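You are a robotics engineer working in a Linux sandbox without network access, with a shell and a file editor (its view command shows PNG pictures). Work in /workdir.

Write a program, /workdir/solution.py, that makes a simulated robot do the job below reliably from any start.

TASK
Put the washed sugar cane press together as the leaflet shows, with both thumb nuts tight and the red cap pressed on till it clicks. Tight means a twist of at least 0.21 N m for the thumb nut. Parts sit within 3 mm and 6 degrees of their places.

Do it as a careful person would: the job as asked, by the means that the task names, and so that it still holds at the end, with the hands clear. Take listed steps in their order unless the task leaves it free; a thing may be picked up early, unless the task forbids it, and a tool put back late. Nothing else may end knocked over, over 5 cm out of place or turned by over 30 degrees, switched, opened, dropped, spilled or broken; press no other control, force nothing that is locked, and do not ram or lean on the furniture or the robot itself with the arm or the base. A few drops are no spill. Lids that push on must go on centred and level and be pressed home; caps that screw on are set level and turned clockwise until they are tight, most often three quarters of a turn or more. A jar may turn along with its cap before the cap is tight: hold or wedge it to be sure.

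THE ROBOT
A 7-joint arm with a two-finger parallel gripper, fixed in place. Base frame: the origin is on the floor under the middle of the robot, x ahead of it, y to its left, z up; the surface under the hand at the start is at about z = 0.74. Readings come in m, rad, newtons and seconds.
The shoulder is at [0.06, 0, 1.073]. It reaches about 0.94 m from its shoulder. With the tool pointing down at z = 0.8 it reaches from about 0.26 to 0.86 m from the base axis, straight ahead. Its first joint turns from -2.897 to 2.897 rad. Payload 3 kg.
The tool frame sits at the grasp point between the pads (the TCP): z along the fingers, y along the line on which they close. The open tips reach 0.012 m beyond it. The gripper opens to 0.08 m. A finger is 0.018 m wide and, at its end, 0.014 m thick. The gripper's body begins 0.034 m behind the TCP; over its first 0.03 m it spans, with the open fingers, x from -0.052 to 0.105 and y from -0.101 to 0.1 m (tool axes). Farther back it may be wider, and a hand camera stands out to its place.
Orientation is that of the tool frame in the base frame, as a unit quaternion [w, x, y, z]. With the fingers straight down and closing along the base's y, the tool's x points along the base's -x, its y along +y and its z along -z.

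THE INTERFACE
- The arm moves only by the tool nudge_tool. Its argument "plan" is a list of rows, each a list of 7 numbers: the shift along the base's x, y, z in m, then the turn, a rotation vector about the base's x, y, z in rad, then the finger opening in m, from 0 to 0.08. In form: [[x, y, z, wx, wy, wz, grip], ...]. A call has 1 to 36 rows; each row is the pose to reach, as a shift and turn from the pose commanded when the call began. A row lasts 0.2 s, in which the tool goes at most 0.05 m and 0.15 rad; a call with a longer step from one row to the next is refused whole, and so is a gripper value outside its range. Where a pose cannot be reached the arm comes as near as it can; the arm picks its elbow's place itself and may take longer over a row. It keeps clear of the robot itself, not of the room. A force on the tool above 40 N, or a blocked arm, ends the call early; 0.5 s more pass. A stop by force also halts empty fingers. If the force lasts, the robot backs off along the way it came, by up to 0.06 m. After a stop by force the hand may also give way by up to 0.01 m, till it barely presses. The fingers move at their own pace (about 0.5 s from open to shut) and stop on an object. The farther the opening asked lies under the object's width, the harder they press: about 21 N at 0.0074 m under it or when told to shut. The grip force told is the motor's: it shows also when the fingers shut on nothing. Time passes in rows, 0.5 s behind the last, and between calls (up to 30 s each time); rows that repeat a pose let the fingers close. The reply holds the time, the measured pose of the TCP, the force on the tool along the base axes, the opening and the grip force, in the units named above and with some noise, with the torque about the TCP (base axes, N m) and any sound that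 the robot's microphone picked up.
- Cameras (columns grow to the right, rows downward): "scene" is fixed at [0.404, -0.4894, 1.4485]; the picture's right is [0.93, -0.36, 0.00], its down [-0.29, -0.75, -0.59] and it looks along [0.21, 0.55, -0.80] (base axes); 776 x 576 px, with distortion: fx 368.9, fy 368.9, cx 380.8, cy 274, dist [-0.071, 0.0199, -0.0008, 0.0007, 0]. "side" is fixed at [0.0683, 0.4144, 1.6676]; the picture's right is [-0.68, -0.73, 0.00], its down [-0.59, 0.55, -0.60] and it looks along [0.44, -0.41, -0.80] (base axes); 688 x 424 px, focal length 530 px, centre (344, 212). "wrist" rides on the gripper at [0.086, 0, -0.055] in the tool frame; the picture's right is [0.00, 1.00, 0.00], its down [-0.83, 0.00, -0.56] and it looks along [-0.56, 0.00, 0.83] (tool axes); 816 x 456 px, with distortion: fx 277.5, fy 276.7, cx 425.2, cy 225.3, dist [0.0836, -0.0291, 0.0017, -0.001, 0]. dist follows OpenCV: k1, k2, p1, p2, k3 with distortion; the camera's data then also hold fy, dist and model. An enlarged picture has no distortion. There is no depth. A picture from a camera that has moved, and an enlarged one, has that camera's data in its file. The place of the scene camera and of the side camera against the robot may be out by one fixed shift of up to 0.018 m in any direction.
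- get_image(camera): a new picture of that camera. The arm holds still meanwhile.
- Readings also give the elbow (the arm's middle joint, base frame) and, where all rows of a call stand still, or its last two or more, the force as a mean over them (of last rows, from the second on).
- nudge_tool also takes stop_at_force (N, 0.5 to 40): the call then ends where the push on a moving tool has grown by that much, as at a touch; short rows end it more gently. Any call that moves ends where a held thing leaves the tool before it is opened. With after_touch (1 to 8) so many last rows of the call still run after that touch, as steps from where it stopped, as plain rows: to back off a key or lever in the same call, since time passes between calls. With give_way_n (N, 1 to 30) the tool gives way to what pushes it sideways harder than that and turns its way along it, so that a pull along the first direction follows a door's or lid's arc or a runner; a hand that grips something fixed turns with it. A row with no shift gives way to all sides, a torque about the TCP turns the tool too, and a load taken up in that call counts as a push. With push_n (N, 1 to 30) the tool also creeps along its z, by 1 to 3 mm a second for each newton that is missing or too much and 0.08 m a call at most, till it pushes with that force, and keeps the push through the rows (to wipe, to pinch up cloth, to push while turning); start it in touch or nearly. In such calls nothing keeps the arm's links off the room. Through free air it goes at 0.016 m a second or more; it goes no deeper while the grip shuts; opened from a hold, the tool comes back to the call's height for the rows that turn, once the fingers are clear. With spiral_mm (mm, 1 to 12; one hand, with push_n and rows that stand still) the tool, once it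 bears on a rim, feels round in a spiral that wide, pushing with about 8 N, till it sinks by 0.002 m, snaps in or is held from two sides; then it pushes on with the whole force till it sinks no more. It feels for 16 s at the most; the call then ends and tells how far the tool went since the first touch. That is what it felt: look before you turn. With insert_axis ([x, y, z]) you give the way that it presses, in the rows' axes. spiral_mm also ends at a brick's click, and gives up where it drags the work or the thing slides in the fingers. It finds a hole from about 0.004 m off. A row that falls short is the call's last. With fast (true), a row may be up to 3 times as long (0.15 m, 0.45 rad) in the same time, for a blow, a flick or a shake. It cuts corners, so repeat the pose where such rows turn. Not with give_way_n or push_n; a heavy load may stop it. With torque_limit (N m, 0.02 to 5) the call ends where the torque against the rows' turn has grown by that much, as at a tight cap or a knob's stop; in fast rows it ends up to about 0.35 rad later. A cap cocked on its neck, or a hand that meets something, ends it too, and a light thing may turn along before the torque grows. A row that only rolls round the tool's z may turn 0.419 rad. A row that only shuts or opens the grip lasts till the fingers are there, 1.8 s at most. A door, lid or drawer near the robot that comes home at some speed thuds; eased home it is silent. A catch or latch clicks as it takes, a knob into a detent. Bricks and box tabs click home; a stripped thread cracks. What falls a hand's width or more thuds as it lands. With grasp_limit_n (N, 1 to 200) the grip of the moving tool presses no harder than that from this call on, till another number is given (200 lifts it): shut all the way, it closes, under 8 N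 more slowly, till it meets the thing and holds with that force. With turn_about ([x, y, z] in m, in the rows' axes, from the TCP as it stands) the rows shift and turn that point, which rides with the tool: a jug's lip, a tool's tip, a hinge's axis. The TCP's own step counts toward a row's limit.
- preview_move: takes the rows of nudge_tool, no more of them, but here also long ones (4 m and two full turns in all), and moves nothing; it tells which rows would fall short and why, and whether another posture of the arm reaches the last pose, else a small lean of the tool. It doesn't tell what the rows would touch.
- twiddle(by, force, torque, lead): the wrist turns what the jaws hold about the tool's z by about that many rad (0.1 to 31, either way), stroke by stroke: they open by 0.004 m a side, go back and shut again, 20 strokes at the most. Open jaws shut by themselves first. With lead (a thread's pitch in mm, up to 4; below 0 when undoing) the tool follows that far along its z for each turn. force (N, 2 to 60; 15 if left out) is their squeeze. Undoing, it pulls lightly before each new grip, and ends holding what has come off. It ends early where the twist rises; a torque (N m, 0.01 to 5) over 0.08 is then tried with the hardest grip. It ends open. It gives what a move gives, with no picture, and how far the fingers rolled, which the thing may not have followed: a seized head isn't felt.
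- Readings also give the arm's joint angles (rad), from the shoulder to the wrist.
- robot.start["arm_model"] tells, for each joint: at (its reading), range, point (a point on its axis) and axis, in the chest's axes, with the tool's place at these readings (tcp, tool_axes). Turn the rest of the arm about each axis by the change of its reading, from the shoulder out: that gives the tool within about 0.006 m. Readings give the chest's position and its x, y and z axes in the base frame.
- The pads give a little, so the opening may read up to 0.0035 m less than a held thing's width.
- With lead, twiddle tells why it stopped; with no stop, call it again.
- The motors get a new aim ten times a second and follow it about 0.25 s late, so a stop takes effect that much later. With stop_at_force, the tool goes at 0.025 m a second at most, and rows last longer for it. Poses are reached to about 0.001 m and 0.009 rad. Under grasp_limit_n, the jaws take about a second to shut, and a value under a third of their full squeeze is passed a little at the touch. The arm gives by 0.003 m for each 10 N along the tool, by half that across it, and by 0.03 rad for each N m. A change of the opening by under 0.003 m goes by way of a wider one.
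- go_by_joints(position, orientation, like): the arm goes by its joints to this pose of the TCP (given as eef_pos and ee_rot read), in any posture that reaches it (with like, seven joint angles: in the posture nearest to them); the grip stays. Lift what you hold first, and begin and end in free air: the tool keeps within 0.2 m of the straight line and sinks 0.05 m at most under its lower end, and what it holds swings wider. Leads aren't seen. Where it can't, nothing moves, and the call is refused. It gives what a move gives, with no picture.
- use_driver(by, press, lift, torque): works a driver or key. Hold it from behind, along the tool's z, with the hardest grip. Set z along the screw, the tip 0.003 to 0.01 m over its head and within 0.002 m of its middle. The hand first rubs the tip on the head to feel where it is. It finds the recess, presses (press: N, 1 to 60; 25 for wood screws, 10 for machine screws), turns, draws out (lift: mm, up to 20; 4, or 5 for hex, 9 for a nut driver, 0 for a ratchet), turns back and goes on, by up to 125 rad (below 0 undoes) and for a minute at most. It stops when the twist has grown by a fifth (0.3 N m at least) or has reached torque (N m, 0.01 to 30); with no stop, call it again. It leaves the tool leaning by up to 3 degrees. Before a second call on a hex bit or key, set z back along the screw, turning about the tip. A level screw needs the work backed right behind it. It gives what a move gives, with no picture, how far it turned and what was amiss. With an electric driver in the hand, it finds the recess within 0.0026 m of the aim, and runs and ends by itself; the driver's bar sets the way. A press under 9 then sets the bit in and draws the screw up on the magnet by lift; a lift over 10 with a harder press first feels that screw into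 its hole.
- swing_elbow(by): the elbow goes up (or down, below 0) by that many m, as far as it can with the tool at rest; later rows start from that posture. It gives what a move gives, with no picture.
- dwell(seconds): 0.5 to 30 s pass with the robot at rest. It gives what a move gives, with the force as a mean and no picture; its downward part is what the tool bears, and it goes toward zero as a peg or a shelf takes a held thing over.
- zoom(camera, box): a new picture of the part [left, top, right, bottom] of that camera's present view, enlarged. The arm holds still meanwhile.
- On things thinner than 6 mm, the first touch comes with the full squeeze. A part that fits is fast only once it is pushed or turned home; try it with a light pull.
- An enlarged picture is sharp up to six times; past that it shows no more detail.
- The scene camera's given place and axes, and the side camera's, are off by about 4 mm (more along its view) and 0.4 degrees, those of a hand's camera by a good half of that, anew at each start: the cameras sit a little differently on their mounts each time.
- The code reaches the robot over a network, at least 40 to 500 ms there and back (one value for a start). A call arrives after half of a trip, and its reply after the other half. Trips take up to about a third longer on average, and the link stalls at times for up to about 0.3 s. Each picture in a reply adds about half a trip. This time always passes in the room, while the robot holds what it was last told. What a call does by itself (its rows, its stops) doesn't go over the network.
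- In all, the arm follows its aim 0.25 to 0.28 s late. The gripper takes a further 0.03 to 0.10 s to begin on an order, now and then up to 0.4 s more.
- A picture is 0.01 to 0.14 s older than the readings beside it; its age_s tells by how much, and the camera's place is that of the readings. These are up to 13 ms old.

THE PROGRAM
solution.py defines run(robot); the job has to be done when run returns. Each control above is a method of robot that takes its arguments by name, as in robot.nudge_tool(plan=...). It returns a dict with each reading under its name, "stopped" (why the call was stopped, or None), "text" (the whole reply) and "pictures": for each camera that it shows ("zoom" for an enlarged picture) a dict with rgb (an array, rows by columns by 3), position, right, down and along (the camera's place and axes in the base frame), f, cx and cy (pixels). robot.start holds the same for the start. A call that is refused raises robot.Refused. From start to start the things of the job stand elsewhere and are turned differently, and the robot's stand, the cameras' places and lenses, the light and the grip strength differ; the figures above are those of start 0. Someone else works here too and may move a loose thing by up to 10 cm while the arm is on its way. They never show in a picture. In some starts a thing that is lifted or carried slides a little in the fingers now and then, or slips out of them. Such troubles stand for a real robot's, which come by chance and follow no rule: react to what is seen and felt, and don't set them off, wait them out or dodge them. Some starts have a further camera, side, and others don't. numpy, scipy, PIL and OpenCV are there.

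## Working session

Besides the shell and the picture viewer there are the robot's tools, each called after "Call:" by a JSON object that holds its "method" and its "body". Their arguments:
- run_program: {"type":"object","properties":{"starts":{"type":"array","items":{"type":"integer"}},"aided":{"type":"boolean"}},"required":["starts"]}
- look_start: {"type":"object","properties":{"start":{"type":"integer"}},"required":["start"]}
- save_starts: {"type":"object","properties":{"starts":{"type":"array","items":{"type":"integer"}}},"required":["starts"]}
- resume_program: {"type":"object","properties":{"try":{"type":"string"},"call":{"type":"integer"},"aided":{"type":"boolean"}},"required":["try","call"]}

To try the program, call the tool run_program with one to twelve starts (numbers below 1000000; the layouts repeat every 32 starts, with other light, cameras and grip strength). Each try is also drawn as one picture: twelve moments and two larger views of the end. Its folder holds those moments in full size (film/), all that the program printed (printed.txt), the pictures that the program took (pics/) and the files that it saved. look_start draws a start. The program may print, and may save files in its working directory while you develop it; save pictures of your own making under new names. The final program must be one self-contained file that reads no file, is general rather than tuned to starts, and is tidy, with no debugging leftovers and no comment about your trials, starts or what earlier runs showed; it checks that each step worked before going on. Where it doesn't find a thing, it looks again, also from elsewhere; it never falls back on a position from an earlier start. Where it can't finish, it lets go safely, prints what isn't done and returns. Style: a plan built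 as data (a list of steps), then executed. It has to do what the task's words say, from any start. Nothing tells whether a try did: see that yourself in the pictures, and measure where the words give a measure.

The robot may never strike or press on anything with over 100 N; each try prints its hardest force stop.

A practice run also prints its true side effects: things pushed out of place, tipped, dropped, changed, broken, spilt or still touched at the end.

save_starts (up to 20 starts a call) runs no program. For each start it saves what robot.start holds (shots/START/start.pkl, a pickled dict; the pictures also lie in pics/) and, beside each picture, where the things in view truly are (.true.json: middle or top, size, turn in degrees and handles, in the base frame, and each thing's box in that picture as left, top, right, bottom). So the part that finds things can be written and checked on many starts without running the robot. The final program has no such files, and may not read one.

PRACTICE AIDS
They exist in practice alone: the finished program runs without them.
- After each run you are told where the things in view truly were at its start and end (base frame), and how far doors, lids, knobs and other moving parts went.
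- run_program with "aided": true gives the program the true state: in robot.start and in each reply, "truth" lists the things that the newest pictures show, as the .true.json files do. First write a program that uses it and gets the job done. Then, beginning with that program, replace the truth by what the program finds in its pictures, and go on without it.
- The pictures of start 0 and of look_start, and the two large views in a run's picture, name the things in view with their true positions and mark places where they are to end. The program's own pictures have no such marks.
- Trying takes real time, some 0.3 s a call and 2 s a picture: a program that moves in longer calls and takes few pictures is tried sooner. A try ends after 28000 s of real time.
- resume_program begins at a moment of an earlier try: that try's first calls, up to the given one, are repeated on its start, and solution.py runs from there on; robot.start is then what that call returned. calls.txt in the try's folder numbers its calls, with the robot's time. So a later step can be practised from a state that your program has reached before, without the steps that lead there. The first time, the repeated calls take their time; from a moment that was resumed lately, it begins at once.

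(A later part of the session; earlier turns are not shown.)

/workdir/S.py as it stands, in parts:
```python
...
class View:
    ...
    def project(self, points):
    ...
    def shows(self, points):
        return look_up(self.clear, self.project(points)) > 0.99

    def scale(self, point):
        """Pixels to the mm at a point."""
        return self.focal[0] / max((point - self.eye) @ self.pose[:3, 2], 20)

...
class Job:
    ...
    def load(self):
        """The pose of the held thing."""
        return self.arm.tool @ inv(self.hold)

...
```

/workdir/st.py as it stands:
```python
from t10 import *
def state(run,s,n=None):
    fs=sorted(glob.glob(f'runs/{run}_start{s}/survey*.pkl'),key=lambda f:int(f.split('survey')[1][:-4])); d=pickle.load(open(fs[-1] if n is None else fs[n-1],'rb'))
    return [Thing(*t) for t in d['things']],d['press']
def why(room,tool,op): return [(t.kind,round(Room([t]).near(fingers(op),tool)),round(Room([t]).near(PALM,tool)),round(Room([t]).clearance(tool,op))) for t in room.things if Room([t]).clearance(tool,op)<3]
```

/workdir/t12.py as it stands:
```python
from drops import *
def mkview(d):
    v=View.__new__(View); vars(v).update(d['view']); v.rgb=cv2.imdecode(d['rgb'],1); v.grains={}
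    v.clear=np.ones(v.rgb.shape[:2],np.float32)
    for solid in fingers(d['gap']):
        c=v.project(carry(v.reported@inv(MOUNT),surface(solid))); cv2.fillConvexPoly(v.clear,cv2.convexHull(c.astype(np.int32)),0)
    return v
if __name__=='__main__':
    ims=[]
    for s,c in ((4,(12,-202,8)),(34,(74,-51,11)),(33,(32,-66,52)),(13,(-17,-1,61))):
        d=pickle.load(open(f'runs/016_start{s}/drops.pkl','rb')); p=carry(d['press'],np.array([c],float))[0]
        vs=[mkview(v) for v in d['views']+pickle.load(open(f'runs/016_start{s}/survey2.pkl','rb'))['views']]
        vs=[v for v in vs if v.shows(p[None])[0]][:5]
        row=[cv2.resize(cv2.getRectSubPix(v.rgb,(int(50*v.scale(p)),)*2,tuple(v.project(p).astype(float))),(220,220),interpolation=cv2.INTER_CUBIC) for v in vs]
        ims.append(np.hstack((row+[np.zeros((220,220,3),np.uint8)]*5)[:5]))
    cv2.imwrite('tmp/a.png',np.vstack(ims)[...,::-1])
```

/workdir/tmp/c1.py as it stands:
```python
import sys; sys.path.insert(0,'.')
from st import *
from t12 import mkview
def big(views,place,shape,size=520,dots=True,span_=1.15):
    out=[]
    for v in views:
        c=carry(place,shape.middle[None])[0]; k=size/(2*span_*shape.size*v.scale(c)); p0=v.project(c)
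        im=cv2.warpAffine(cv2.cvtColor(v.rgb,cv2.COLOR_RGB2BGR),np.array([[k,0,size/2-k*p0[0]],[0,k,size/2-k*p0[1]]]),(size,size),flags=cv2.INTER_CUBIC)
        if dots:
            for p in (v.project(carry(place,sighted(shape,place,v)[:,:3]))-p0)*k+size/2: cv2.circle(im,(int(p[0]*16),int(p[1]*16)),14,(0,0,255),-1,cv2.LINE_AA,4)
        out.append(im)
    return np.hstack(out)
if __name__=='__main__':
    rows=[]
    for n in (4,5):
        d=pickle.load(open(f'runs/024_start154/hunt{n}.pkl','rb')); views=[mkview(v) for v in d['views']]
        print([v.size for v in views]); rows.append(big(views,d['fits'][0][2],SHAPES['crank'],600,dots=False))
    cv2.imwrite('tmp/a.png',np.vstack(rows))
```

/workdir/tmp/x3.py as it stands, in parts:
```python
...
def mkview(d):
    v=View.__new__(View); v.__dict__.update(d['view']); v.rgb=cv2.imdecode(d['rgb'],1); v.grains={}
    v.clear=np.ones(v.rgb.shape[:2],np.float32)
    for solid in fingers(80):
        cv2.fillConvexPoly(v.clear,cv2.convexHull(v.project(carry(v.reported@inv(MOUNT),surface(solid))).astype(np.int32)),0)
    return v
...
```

```bash
cd /workdir; for s in 154 145 140 131 133 136; do echo "== $s"; grep -E "^NUT|^TROUBLE|^GOT|^STEP|^DROP|hunt[0-9]+ crank| grip crank|  found" runs/025_start$s/log.txt | sed -E 's/^  found.*(crank [-0-9,]+( L)?).*/  found \1/; s/^(  hunt[0-9]+ crank [^)]*\)).*/\1/' | cut -c1-150 | awk '!(/grip crank/ && p ~ /grip crank/ && substr($0,1,16)==substr(p,1,16)) {print} {p=$0}' | head -70; done
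```

```text
== 154
  found crank 259,401
STEP 8
NUT 0 touch [-0.21, 0.06] 140.69
NUT 0 spiral [-0.2, 0.12] 140.59
NUT 1.2 touch [-0.28, -0.05] 141.12
NUT 1.2 spiral [-0.0, -0.31] 141.12
NUT 1.6 touch [-0.1, -0.07] 140.98
NUT 1.6 spiral [-0.09, -0.11] 140.98
NUT 2.2 touch [1.81, 1.89] 143.28
NUT 2.2 spiral [0.51, -0.81] 140.98
NUT 3.0 touch [-2.34, 1.62] 144.08
NUT 3.0 spiral [-0.04, -0.38] 141.48
STEP 13 0
 grip crank (317.3 324.8 45.0 roll 55.3 lean 0.0,-0.0) [96.0, 0.0, 45.0] 39 1.22 (311.2 326.4 0.0 yaw -40.0 tilt 0.0)
  hunt1 crank 0.76 (311.6 325.3 0.7 yaw -40.2 tilt 1.2)
 grip crank (312.1 324.9 14.0 roll 107.6 lean 0.0,0.0) [0.0, 0.0, 14.0] 46 2.15 False
GOT crank
DROP [0]
STEP 13 1
  hunt2 crank 0.36 (516.9 487.4 65.8 yaw 138.1 tilt 113.8)
  found crank 201,706
  hunt3 crank 0.10 (211.6 657.4 26.0 yaw -27.6 tilt 79.7)
TROUBLE the crank is not where it was seen
  hunt4 crank 0.37 (514.8 492.1 60.1 yaw 142.1 tilt 107.4)
  found crank 241,583 L
  hunt5 crank 0.01 (240.7 530.3 55.9 yaw 104.5 tilt 13.1)
TROUBLE the crank is not where it was seen
  hunt6 crank 0.37 (517.8 486.6 66.3 yaw 138.7 tilt 114.6)
  found carton 1069,333; leaflet 652,569 L; holder 325,651; plate 245,609; gear 817,87; gear 630,229; gear 466,227; cap 521,155; bushing 664,142; bush
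TROUBLE no crank was found
  hunt7 crank 0.38 (514.3 492.5 60.1 yaw 140.9 tilt 107.2)
  found crank 200,707
  hunt8 crank 0.17 (275.4 609.7 26.3 yaw 129.8 tilt 112.0)
TROUBLE the crank is not where it was seen
  hunt9 crank 0.37 (518.1 487.2 63.1 yaw 134.2 tilt 112.3)
  found carton 1068,333; leaflet 652,569 L; holder 325,650; plate 245,609; gear 466,227; gear 630,229; gear 817,87; cap 521,155; bushing 606,41; bushi
TROUBLE no crank was found
  hunt10 crank 0.36 (517.7 490.9 57.5 yaw 149.8 tilt 108.4)
  found crank 200,707
  hunt11 crank 0.17 (197.3 678.0 25.2 yaw -35.7 tilt 110.7)
TROUBLE the crank is not where it was seen
== 145
  found crank 404,310
STEP 8
NUT 0 touch [0.21, 0.4] 141.91
NUT 0 spiral [0.04, 0.07] 140.91
NUT 1.2 touch [-1.76, 1.27] 143.24
NUT 1.2 spiral [0.08, -0.01] 140.94
NUT 1.6 touch [-0.71, -0.4] 141.03
NUT 1.6 spiral [-0.58, -0.41] 140.94
TROUBLE the nut slipped out of the fingers
STEP 13 0
 grip crank (404.2 310.0 14.0 roll 114.9 lean 0.0,0.0) [0.0, 0.0, 14.0] 46 1.06 False
 grip crank (403.9 310.1 14.0 roll 115.3 lean 0.0,0.0) [0.0, 0.0, 14.0] 46 1.06 False
GOT crank
DROP [0]
STEP 13 1
  hunt5 crank 0.32 (596.5 19.3 48.4 yaw 6.5 tilt 91.5)
  found crank 511,226
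  hunt8 crank 0.67 (505.4 234.3 14.3 yaw 49.9 tilt 90.6)
TROUBLE the arm was held up on its way (stopped in row 2: the force on the tool passed its limit at 49 N (the readings are from after the stop); the c
  hunt13 crank 0.56 (701.9 -112.8 31.8 yaw -81.2 tilt 68.9)
  found crank 513,225
  hunt14 crank 0.70 (505.6 234.2 14.4 yaw 50.0 tilt 89.7)
 grip crank (605.6 274.1 30.2 roll -64.7 lean 38.6,11.6) [96.0, 6.89, 50.79] 26 15.8 (450.8 430.9 2.4 yaw -70.0 tilt 10.0)
  hunt17 crank 0.75 (440.6 429.2 0.8 yaw -70.3 tilt 1.1)
 grip crank (441.0 428.8 14.0 roll 41.4 lean 0.0,-0.0) [0.0, 0.0, 14.0] 46 1.02 False
GOT crank
DROP [0]
STEP 13 2
  hunt22 crank 0.36 (575.7 18.0 61.4 yaw 5.0 tilt 63.0)
  found crank 592,-284
  hunt25 crank 0.64 (598.3 -286.1 14.6 yaw -54.3 tilt 90.5)
TROUBLE the arm was held up on its way (stopped in row 2: the force on the tool passed its limit at 45 N (the readings are from after the stop); the c
  hunt30 crank 0.57 (701.3 -106.6 32.7 yaw -81.7 tilt 69.7)
  found crank 594,-283
  hunt31 crank 0.45 (597.8 -287.9 14.8 yaw -54.2 tilt 83.8)
 grip crank (616.7 -390.8 32.2 roll 72.4 lean 20.2,-14.5) [96.0, 0.0, 45.0] 39 6.01 (450.7 -389.1 2.4 yaw 70.0 tilt 10.0)
TROUBLE something lies where the crank was to be left
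  hunt40 crank 0.32 (580.9 19.9 48.4 yaw 7.1 tilt 87.0)
  found crank 469,-401
  hunt43 crank 0.53 (468.3 -392.9 13.6 yaw 13.7 tilt 91.5)
TROUBLE the arm was held up on its way (stopped in row 3: the force on the tool passed its limit at 42 N (the readings are from after the stop); the c
  hunt48 crank 0.57 (702.0 -106.9 31.8 yaw -81.5 tilt 69.2)
  found crank 469,-396
  hunt49 crank 0.64 (468.6 -392.7 14.6 yaw 11.7 tilt 90.4)
 grip crank (571.8 -417.3 14.4 roll -39.1 lean -1.2,1.0) [96.0, 3.0, 45.0] 26 5.87 (450.7 -389.1 14.0 yaw 11.7 tilt 90.0)
  hunt52 crank 0.62 (450.1 -391.2 15.0 yaw 12.1 tilt 89.6)
 grip crank (554.8 -420.7 18.2 roll -38.1 lean 23.3,32.5) [96.0, 6.89, 50.79] 39 8.43 (450.7 -389.1 2.4 yaw 70.0 tilt 10.0)
  hunt53 crank 0.77 (457.3 -392.7 0.4 yaw 69.3 tilt 0.4)
 grip crank (457.4 -392.5 14.0 roll 94.0 lean -0.0,-0.0) [0.0, 0.0, 14.0] 46 1.03 False
GOT crank
DROP [0]
STEP 13 3
  hunt58 crank 0.32 (579.8 14.2 57.9 yaw 10.9 tilt 65.3)
  found crank 641,275 L
  hunt66 crank 0.37 (637.8 245.4 17.2 yaw 91.3 tilt 76.5)
TROUBLE the crank is not where it was seen
  hunt69 crank 0.24 (598.2 21.2 44.8 yaw 7.8 tilt 81.7)
  found bushing 459,-89; bushing 744,-200; bushing 759,-493; carton 990,-518; leaflet 838,-141 L; holder 690,230; plate 586,227; gear 627,-393; gear 6
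TROUBLE no crank was found
  hunt73 crank 0.30 (591.0 19.2 48.5 yaw 7.8 tilt 91.6)
  found crank 627,72 L
  hunt75 crank 0.16 (588.5 39.9 53.0 yaw -0.2 tilt 109.7)
TROUBLE the crank is not where it was seen
  hunt78 crank 0.26 (697.6 -78.5 72.9 yaw -92.4 tilt 79.1)
  found bushing 459,-89; bushing 744,-200; bushing 759,-493; carton 991,-519; leaflet 838,-137 L; holder 690,230; plate 587,227; gear 627,-393; gear 7
TROUBLE no crank was found
  hunt82 crank 0.34 (590.7 19.6 48.1 yaw 6.4 tilt 91.9)
  found crank 641,218
  hunt84 crank 0.44 (636.6 221.6 13.9 yaw 89.5 tilt 67.9)
TROUBLE the arm was held up on its way (stopped in row 2: the force on the tool passed its limit at 42 N (the readings are from after the stop); the c
== 140
  found crank 325,363
STEP 8
 grip crank (303.6 270.1 45.0 roll 49.0 lean 0.0,-0.0) [96.0, 0.0, 45.0] 39 1.22 (573.8 -7.4 0.0 yaw 140.0 tilt 0.0)
 grip crank (302.2 272.1 45.0 roll 48.3 lean 0.0,-0.0) [96.0, 0.0, 45.0] 39 1.22 (573.8 -7.4 0.0 yaw 140.0 tilt 0.0)
TROUBLE the nut slipped out of the fingers
STEP 13 0
 grip crank (573.2 -7.7 14.0 roll 120.7 lean -0.0,-0.0) [0.0, 0.0, 14.0] 46 1.1 False
 grip crank (563.0 -16.1 14.0 roll 115.1 lean -0.0,-0.0) [0.0, 0.0, 14.0] 46 1.06 False
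GOT crank
DROP [0]
STEP 13 1
  hunt5 crank 0.33 (572.0 305.2 64.4 yaw -138.9 tilt 92.9)
  found crank 575,103 L
  hunt8 crank 0.49 (574.7 104.3 16.1 yaw 165.0 tilt 87.4)
 grip crank (493.0 171.5 16.9 roll 53.9 lean 5.8,-9.0) [96.0, 5.91, 43.96] 39 4.07 (673.0 -106.1 17.5 yaw 105.2 tilt 90.0)
  hunt9 crank 0.66 (674.8 -107.0 15.0 yaw 108.1 tilt 91.6)
 grip crank (693.3 0.1 18.7 roll 17.5 lean -13.4,37.7) [96.0, 6.89, 50.79] 39 9.42 (673.0 -106.1 2.4 yaw 90.0 tilt 10.0)
  hunt10 crank 0.77 (675.5 -106.8 0.7 yaw 91.0 tilt 1.8)
 grip crank (675.0 -106.0 14.0 roll 80.8 lean -0.0,-0.0) [0.0, 0.0, 14.0] 46 1.02 False
GOT crank
DROP [0]
STEP 13 2
  hunt15 crank 0.32 (507.3 274.4 49.6 yaw 41.9 tilt 73.2)
  found crank 116,556 L
  hunt20 crank -0.04 (127.6 522.8 6.1 yaw 47.0 tilt 23.1)
TROUBLE the crank is not where it was seen
  hunt25 crank 0.26 (511.2 276.4 64.3 yaw 39.8 tilt 90.6)
  found carton 1033,297; leaflet 676,434 L; holder 263,632; plate 133,568; gear 603,76; gear 873,110; gear 735,212; cap 650,192; bushing 348,198; bush
TROUBLE no crank was found
  hunt34 crank 0.27 (509.7 278.8 57.6 yaw 40.4 tilt 91.2)
  found crank 229,486
  hunt39 crank 0.26 (197.7 464.3 20.8 yaw 79.1 tilt 102.1)
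TROUBLE the crank is not where it was seen
  hunt44 crank 0.26 (511.3 276.5 64.2 yaw 39.7 tilt 91.0)
  found crank 215,457
  hunt49 crank 0.49 (211.1 461.9 17.0 yaw 79.4 tilt 96.8)
 grip crank (272.7 548.1 18.8 roll 100.9 lean 7.5,-2.9) [96.0, 0.0, 45.0] 26 12.51 (247.5 430.3 15.6 yaw -40.6 tilt 96.8)
  hunt50 crank 0.65 (245.7 429.5 15.7 yaw -41.5 tilt 89.5)
 grip crank (287.9 332.1 17.0 roll -7.0 lean 2.6,-0.3) [96.0, 6.0, 45.0] 39 3.42 (729.5 -49.4 15.4 yaw -141.5 tilt 90.0)
  hunt51 crank 0.67 (730.9 -49.9 14.7 yaw -140.9 tilt 90.8)
 grip crank (624.2 -71.1 17.9 roll 135.6 lean -26.6,-29.9) [96.0, 6.89, 50.79] 39 7.46 (743.6 -63.5 2.4 yaw 90.0 tilt 10.0)
  hunt52 crank 0.79 (750.5 -64.8 0.5 yaw 89.8 tilt 1.7)
 grip crank (750.0 -64.0 14.0 roll 75.1 lean -0.0,-0.0) [0.0, 0.0, 14.0] 46 1.02 False
GOT crank
DROP [0]
STEP 13 3
  hunt57 crank 0.27 (518.8 370.0 41.4 yaw -25.0 tilt 30.9)
  found crank 124,548 L
  hunt62 crank 0.00 (180.9 483.0 47.5 yaw 73.3 tilt 98.5)
TROUBLE the crank is not where it was seen
  hunt67 crank 0.26 (511.4 276.5 64.1 yaw 39.7 tilt 90.8)
  found crank 220,605
  hunt72 crank 0.41 (235.1 508.7 20.4 yaw 109.2 tilt 83.8)
TROUBLE the crank is not where it was seen
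  hunt77 crank 0.26 (519.0 370.3 42.1 yaw -27.6 tilt 23.7)
  found carton 1032,298; leaflet 676,434 L; holder 263,632; plate 133,568; gear 603,76; gear 873,110; gear 734,211; cap 650,192; bushing 348,197; bush
TROUBLE no crank was found
  hunt86 crank 0.24 (516.7 280.9 70.0 yaw 39.9 tilt 87.5)
  found crank 125,548 L
  hunt91 crank 0.01 (140.9 485.0 33.8 yaw 100.8 tilt 83.2)
TROUBLE the crank is not where it was seen
  hunt96 crank 0.27 (508.4 281.7 58.7 yaw 36.2 tilt 74.5)
  found crank 222,598
  hunt101 crank 0.38 (245.2 516.7 20.8 yaw 108.3 tilt 84.7)
TROUBLE the crank is not where it was seen
  hunt106 crank 0.23 (512.1 276.4 63.2 yaw 40.2 tilt 90.2)
  found carton 1032,297; leaflet 676,435 L; holder 263,633; plate 133,569; gear 603,76; gear 873,110; gear 734,211; cap 650,192; bushing 348,198; bush
TROUBLE no crank was found
== 131
  found crank 208,505
STEP 8
NUT 0 touch [-0.38, 0.77] 140.51
NUT 0 spiral [-0.38, 0.73] 140.4
NUT 1.2 touch [0.08, -0.08] 140.09
NUT 1.2 spiral [0.02, -0.07] 139.99
TROUBLE the nut slipped out of the fingers
STEP 13 0
 grip crank (208.3 505.7 14.0 roll 82.0 lean 0.0,-0.0) [0.0, 0.0, 14.0] 36 3.57 False
 grip crank (209.1 505.7 14.0 roll 82.1 lean 0.0,-0.0) [0.0, 0.0, 14.0] 36 3.8 False
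GOT crank
DROP [0]
STEP 13 1
  hunt5 crank 0.49 (305.8 424.7 13.0 yaw -62.5 tilt 98.1)
  found crank 309,434
  hunt6 crank 0.63 (302.1 431.0 15.1 yaw -61.8 tilt 92.2)
 grip crank (386.3 367.2 17.6 roll -20.2 lean -2.2,-9.9) [96.0, -5.91, 43.96] 39 4.71 (49.1 583.9 14.0 yaw -1.7 tilt 90.0)
  hunt9 crank 0.57 (48.3 584.4 13.1 yaw -1.5 tilt 91.7)
 grip crank (145.3 629.7 23.3 roll 185.5 lean -5.4,29.6) [96.0, -5.2, 48.0] 39 5.73 (49.1 583.9 2.4 yaw -30.0 tilt 10.0)
  hunt10 crank 0.76 (48.6 583.9 0.9 yaw -25.2 tilt 0.8)
 grip crank (49.0 583.8 14.0 roll 43.7 lean 0.0,-0.0) [0.0, 0.0, 14.0] 46 1.02 False
GOT crank
TROUBLE the crank slipped out of the fingers
DROP [0]
STEP 13 2
  hunt15 crank 0.34 (551.4 459.7 55.3 yaw 143.2 tilt 106.9)
  found crank 16,591
  hunt20 crank 0.53 (16.9 595.8 13.5 yaw 10.6 tilt 95.0)
 grip crank (119.5 569.2 15.8 roll 16.7 lean -0.4,-5.3) [96.0, 3.0, 45.0] 39 2.43 (49.1 583.9 15.2 yaw 70.6 tilt 95.0)
  hunt21 crank 0.41 (51.1 583.7 13.9 yaw 70.2 tilt 91.2)
TROUBLE the crank is not where it was seen
  hunt26 crank 0.31 (426.2 388.3 59.0 yaw 48.4 tilt 66.0)
  found carton 1104,300; leaflet 724,490 L; holder 359,614; plate 316,501; gear 647,159; gear 820,203; gear 515,525; cap 619,67; bushing 678,-11; bush
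TROUBLE no crank was found
  hunt33 crank 0.33 (435.0 397.3 54.1 yaw 48.6 tilt 72.3)
  found crank 59,578
  hunt38 crank 0.63 (51.3 584.3 13.9 yaw 71.1 tilt 89.9)
 grip crank (125.0 660.6 14.4 roll 76.7 lean 0.4,1.5) [96.0, 3.0, 45.0] 39 2.13 (105.5 612.5 14.0 yaw -48.9 tilt 90.0)
TROUBLE the crank slipped out of the fingers
  hunt43 crank 0.27 (427.4 388.9 55.0 yaw 48.5 tilt 73.0)
  found crank 37,606 L
  hunt46 crank 0.65 (37.4 607.0 15.2 yaw -8.5 tilt 92.5)
 grip crank (125.7 548.3 15.2 roll -1.7 lean 1.1,-0.0) [96.0, 3.0, 45.0] 39 2.04 (77.4 584.1 14.0 yaw -28.6 tilt 90.0)
  hunt47 crank 0.57 (77.2 585.0 13.5 yaw -29.0 tilt 85.2)
 grip crank (139.3 499.3 19.1 roll -19.7 lean -9.6,-23.3) [96.0, 0.0, 45.0] 39 4.09 (63.2 598.1 2.4 yaw -10.0 tilt 10.0)
  hunt48 crank 0.76 (63.6 598.8 0.2 yaw -9.7 tilt 1.4)
 grip crank (64.1 598.3 14.0 roll 60.6 lean 0.0,-0.0) [0.0, 0.0, 14.0] 46 1.02 False
GOT crank
DROP [0]
STEP 13 3
  hunt53 crank 0.33 (434.3 396.8 53.7 yaw 48.4 tilt 72.7)
  found carton 1104,300; leaflet 724,490 L; holder 359,614; plate 316,501; gear 647,159; gear 820,202; gear 515,525; cap 619,67; bushing 678,-11; bush
TROUBLE no crank was found
  hunt60 crank 0.31 (430.8 397.2 61.6 yaw 47.2 tilt 90.2)
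  found carton 1104,300; leaflet 719,485 L; holder 360,615; plate 316,501; gear 820,202; gear 647,159; gear 515,525; cap 619,66; bushing 784,336; bush
TROUBLE no crank was found
  hunt67 crank 0.35 (426.1 392.6 56.7 yaw 47.6 tilt 91.5)
  found crank 337,510 L
  hunt70 crank 0.13 (460.8 461.6 48.8 yaw -149.7 tilt 116.1)
TROUBLE the crank is not where it was seen
  hunt75 crank 0.29 (433.9 399.3 63.4 yaw 48.8 tilt 90.2)
  found crank 249,479
  hunt78 crank 0.58 (258.3 478.8 16.8 yaw -8.6 tilt 92.0)
 grip crank (345.7 421.3 28.5 roll 24.5 lean -14.8,15.1) [96.0, 2.82, 43.97] 39 6.4 (49.1 583.9 14.0 yaw -8.4 tilt 90.0)
  hunt79 crank 0.65 (49.0 586.1 15.4 yaw -10.7 tilt 92.2)
 grip crank (135.0 524.2 15.3 roll -2.6 lean 1.0,-0.0) [96.0, 3.0, 45.0] 39 2.03 (105.5 612.5 14.0 yaw -50.7 tilt 90.0)
  hunt80 crank 0.64 (105.8 613.6 14.6 yaw -51.4 tilt 90.1)
 grip crank (126.1 506.8 18.5 roll 135.5 lean -26.9,-29.6) [96.0, 6.89, 50.79] 39 7.43 (77.2 612.3 2.4 yaw -30.0 tilt 10.0)
  hunt81 crank 0.76 (76.8 611.4 0.7 yaw -27.8 tilt 0.8)
 grip crank (77.1 611.1 14.0 roll 43.8 lean 0.0,-0.0) [0.0, 0.0, 14.0] 46 1.02 False
== 133
  found crank 545,247
STEP 8
NUT 0 touch [0.21, 0.35] 140.57
NUT 0 spiral [0.27, 0.36] 140.57
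NUT 1.2 touch [-0.1, 0.07] 140.87
NUT 1.2 spiral [-0.19, 0.19] 140.77
NUT 1.6 touch [-0.34, -0.55] 140.88
NUT 1.6 spiral [-0.35, -0.42] 140.57
NUT 2.2 touch [0.46, -3.22] 143.58
NUT 2.2 spiral [-0.67, -1.77] 141.59
NUT 3.0 touch [0.75, 2.35] 139.63
NUT 3.0 spiral [0.66, 2.3] 139.43
STEP 13 0
 grip crank (567.1 154.1 45.0 roll -3.9 lean -0.0,-0.0) [96.0, 0.0, 45.0] 39 1.23 (599.4 430.0 0.0 yaw -10.0 tilt 0.0)
 grip crank (566.5 153.9 45.0 roll -4.2 lean -0.0,-0.0) [96.0, 0.0, 45.0] 39 1.23 (599.4 430.0 0.0 yaw -10.0 tilt 0.0)
 grip crank (598.6 430.6 14.0 roll 151.2 lean 0.0,-0.0) [0.0, 0.0, 14.0] 46 5.29 False
 grip crank (597.6 430.9 14.0 roll 151.2 lean 0.0,-0.0) [0.0, 0.0, 14.0] 46 6.8 False
GOT crank
DROP [0]
STEP 13 1
  hunt1 crank 0.31 (628.8 19.4 48.6 yaw 7.7 tilt 84.4)
  found crank 634,205 L
  hunt2 crank 0.07 (630.3 163.7 21.0 yaw -101.0 tilt 111.2)
TROUBLE the crank is not where it was seen
  hunt3 crank 0.36 (758.3 -11.6 60.3 yaw 96.0 tilt 109.8)
  found carton 1040,-519; leaflet 905,-12 L; holder 739,229; plate 653,196; gear 829,-165; gear 679,-310; gear 815,-423; cap 564,-370; bushing 557,-46
TROUBLE no crank was found
  hunt4 crank 0.33 (629.3 19.6 48.3 yaw 6.9 tilt 83.7)
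  found crank 698,79
  hunt5 crank 0.20 (669.3 118.0 28.1 yaw 83.7 tilt 99.3)
TROUBLE the crank is not where it was seen
  hunt6 crank 0.34 (756.8 -7.7 63.1 yaw 93.5 tilt 110.5)
  found crank 633,201 L
  hunt7 crank 0.14 (629.2 169.6 24.2 yaw -95.6 tilt 113.7)
TROUBLE the crank is not where it was seen
  hunt8 crank 0.32 (629.2 19.7 48.3 yaw 7.0 tilt 83.6)
  found crank 626,70 L
  hunt9 crank 0.18 (667.0 52.8 54.0 yaw 175.0 tilt 67.8)
TROUBLE the crank is not where it was seen
  hunt10 crank 0.35 (756.4 -8.3 64.4 yaw 93.6 tilt 110.2)
  found carton 1039,-519; leaflet 907,-12 L; holder 739,230; plate 653,196; gear 679,-310; gear 815,-423; gear 829,-165; cap 564,-370; bushing 614,-38
TROUBLE no crank was found
== 136
  found crank 535,-68
STEP 8
 grip crank (440.4 -79.0 45.0 roll 38.2 lean 0.0,-0.0) [96.0, 0.0, 45.0] 39 1.22 (470.3 59.8 0.0 yaw -100.0 tilt 0.0)
 grip crank (441.1 -78.5 45.0 roll 37.9 lean 0.0,-0.0) [96.0, 0.0, 45.0] 39 1.22 (470.3 59.8 0.0 yaw -100.0 tilt 0.0)
NUT 0 touch [-0.77, -0.28] 140.54
NUT 0 spiral [-1.25, -0.48] 140.44
NUT 1.2 touch [-1.11, -0.51] 141.06
NUT 1.2 spiral [-1.21, -0.62] 140.85
TROUBLE the nut slipped out of the fingers
STEP 13 0
 grip crank (470.9 59.8 14.0 roll 91.9 lean 0.0,-0.0) [0.0, 0.0, 14.0] 46 1.03 False
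  hunt1 crank 0.78 (468.7 77.1 0.6 yaw -93.3 tilt 1.4)
 grip crank (468.7 76.4 14.0 roll 96.1 lean 0.0,-0.0) [0.0, 0.0, 14.0] 46 1.03 False
GOT crank
DROP [0]
STEP 13 1
  hunt6 crank 0.28 (579.8 -30.4 48.0 yaw 7.7 tilt 82.6)
  found crank 620,-379
  hunt9 crank 0.53 (613.3 -382.3 10.5 yaw -117.6 tilt 90.9)
TROUBLE the arm was held up on its way (stopped in row 3: the force on the tool passed its limit at 40 N (the readings are from after the stop); the c
TROUBLE the nut slipped out of the fingers
  hunt14 crank 0.32 (577.6 -22.9 64.0 yaw 2.2 tilt 91.2)
  found crank 623,-390 L
  hunt17 crank 0.33 (607.9 -388.9 12.5 yaw -119.7 tilt 100.7)
TROUBLE the crank is not where it was seen
  hunt22 crank 0.31 (693.0 -93.7 54.0 yaw 100.6 tilt 68.7)
  found crank 538,236 L
TROUBLE the crank is not where it was seen
  hunt29 crank 0.30 (706.2 -64.6 66.0 yaw 90.8 tilt 108.6)
  found carton 990,-570; leaflet 835,-125 L; holder 690,179; plate 556,243; gear 498,-444; gear 681,-311; gear 588,79; cap 631,-401; bushing 484,-328;
TROUBLE no crank was found
  hunt36 crank 0.29 (576.1 -29.7 47.7 yaw 6.8 tilt 79.8)
  found crank 536,248 L
TROUBLE the crank is not where it was seen
```

```bash
cd /workdir; export OMP_NUM_THREADS=1 OPENBLAS_NUM_THREADS=1; cat > tmp/c6.py <<'EOF'
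import sys; sys.path.insert(0,'.'); sys.path.insert(0,'tmp')
from c1 import *
END={154:(365,537,20),145:(615,267,18),140:(202,547,22),133:(673,254,48),136:(618,-440,12)}
rows=[]
for s,c in END.items():
    fs=sorted(glob.glob(f'runs/025_start{s}/survey*.pkl'),key=lambda f:int(f.split('survey')[1][:-4])); d=pickle.load(open(fs[-1],'rb'))
    p=np.array(c,float); vs=[mkview(v) for v in d['views']]; vs=sorted([v for v in vs if v.shows(p[None])[0]],key=lambda v:norm(v.project(p)-v.centre))[:4]
    rows.append(np.hstack([cv2.resize(cv2.getRectSubPix(v.rgb,(int(230*v.scale(p)),)*2,tuple(v.project(p).astype(float))),(300,300),interpolation=cv2.INTER_CUBIC) for v in vs]))
    print(s,fs[-1])
cv2.imwrite('tmp/a.png',np.vstack(rows)[...,::-1])
EOF
python3 tmp/c6.py; grep -c "crank slipped" runs/01[5-9]_*/log.txt runs/02[134]_*/log.txt | grep -v ":0"; ls -d runs/01[58]_* runs/02[134]_* | wc -l; grep -h "TROUBLE.*slipped" runs/01[58]_*/log.txt runs/02[134]_*/log.txt | sort | uniq -c
```

```text
154 runs/025_start154/survey7.pkl
145 runs/025_start145/survey13.pkl
140 runs/025_start140/survey12.pkl
133 runs/025_start133/survey7.pkl
136 runs/025_start136/survey6.pkl
runs/021_start22/log.txt:2
runs/021_start24/log.txt:1
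runs/024_start140/log.txt:2
runs/024_start152/log.txt:1
runs/024_start154/log.txt:1
60
      6 TROUBLE the bushing slipped out of the fingers
      2 TROUBLE the cap slipped out of the fingers
      7 TROUBLE the crank slipped out of the fingers
     11 TROUBLE the gear slipped out of the fingers
      3 TROUBLE the long roller slipped out of the fingers
      5 TROUBLE the nut slipped out of the fingers
      4 TROUBLE the plate slipped out of the fingers
      2 TROUBLE the short roller slipped out of the fingers
      2 TROUBLE the strainer slipped out of the fingersTraceback (most recent call last):
  File "/workdir/tmp/c6.py", line 10, in <module>
    cv2.imwrite('tmp/a.png',np.vstack(rows)[...,::-1])
                            ~~~~~~~~~^^^^^^
    return _nx.concatenate(arrs, 0, dtype=dtype, casting=casting)
           ~~~~~~~~~~~~~~~^^^^^^^^^^^^^^^^^^^^^^^^^^^^^^^^^^^^^^^
ValueError: all the input array dimensions except for the concatenation axis must match exactly, but along dimension 1, the array at index 0 has size 1200 and the array at index 2 has size 900
```

View /workdir/tmp/a.png

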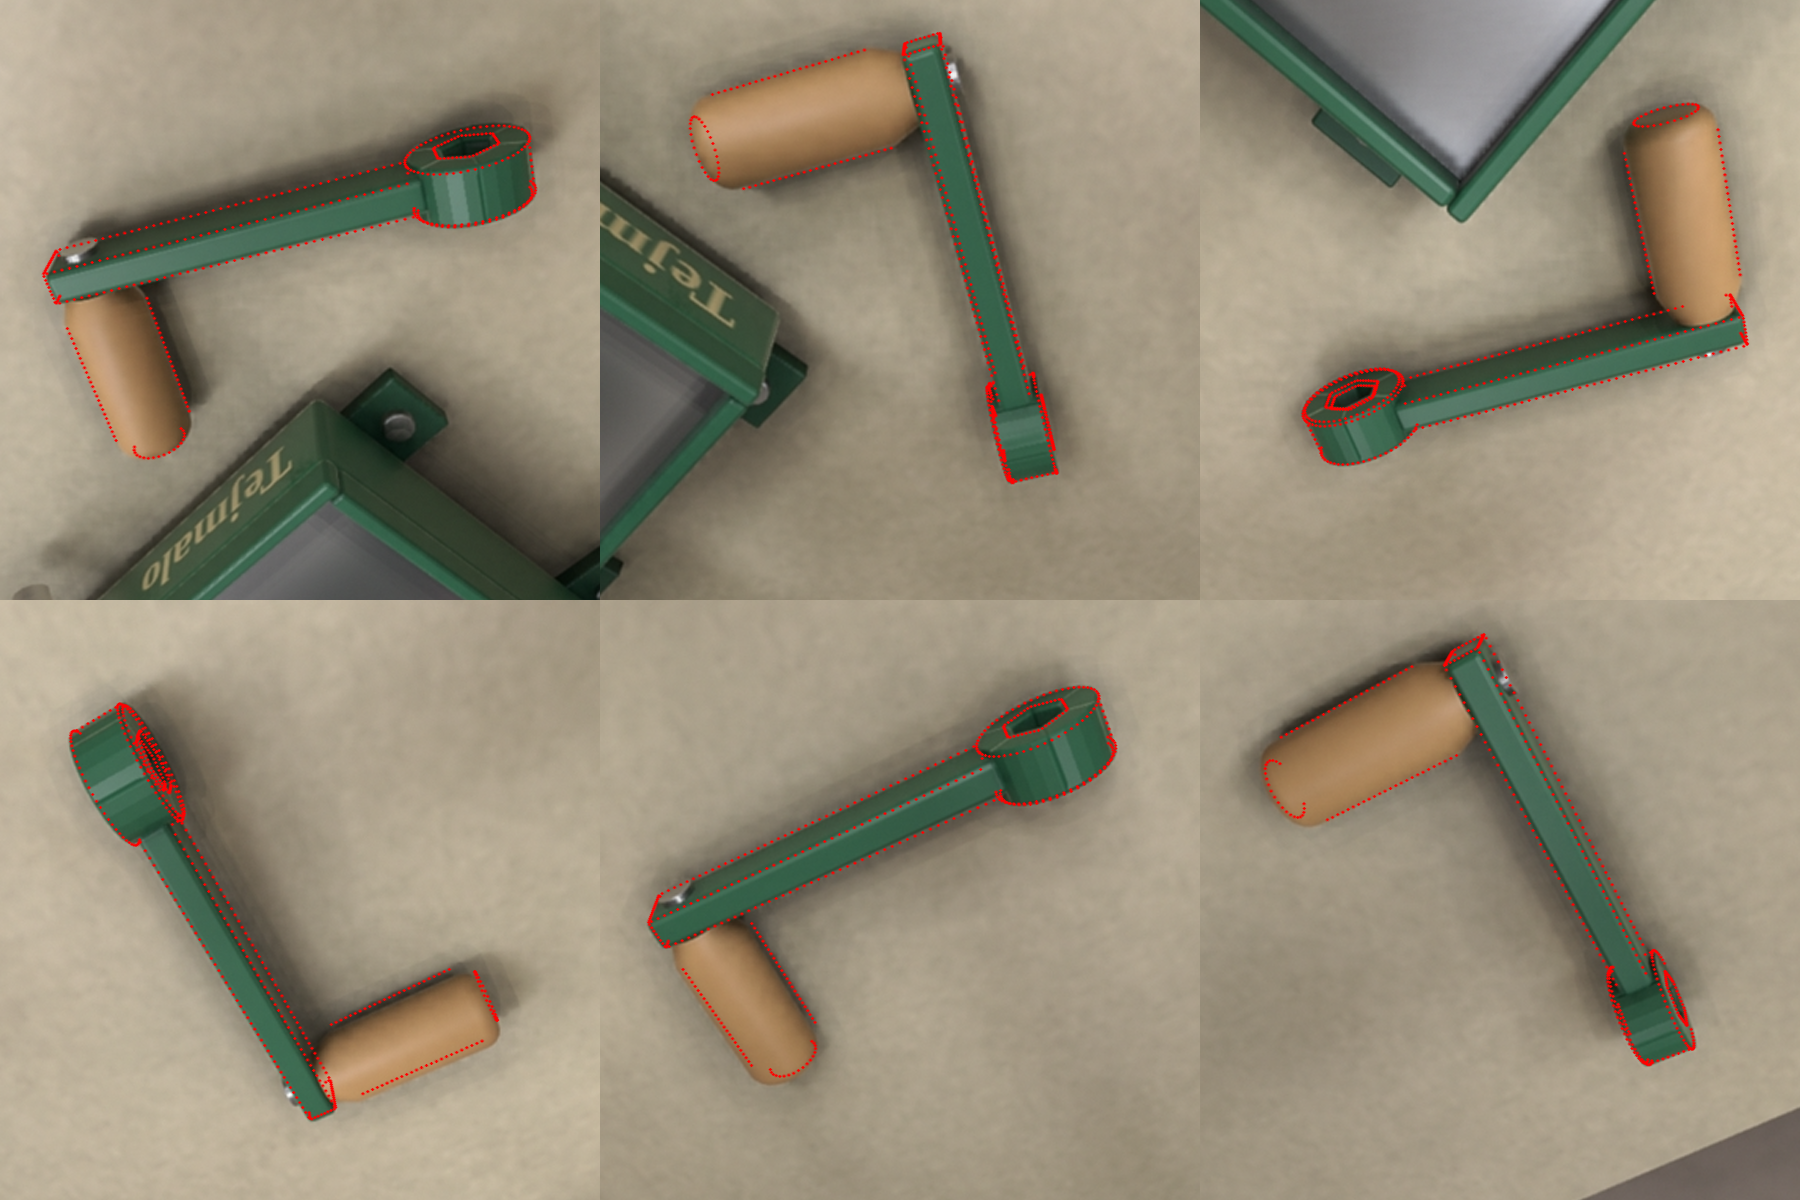

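```bash
cd /workdir; export OMP_NUM_THREADS=1 OPENBLAS_NUM_THREADS=1; sed -i 's/)\[:4\]/)[:3]/' tmp/c6.py; python3 tmp/c6.py >/dev/null; python3 - <<'EOF'
import glob,subprocess
L=['145/hunt66','145/hunt84','140/hunt39','140/hunt101','131/hunt21','136/hunt17','136/hunt9','145/hunt31','145/hunt13','131/hunt20']
import cv2,numpy as np
ims=[]
for l in L:
    im=cv2.imread('runs/025_start'+l+'.jpg'); cv2.putText(im,l,(2,14),0,0.5,(255,0,255)); ims.append(im)
cv2.imwrite('tmp/b.png',np.vstack([np.hstack(ims[i:i+2]) for i in range(0,10,2)]))
EOF
```

```text
(no output)
```

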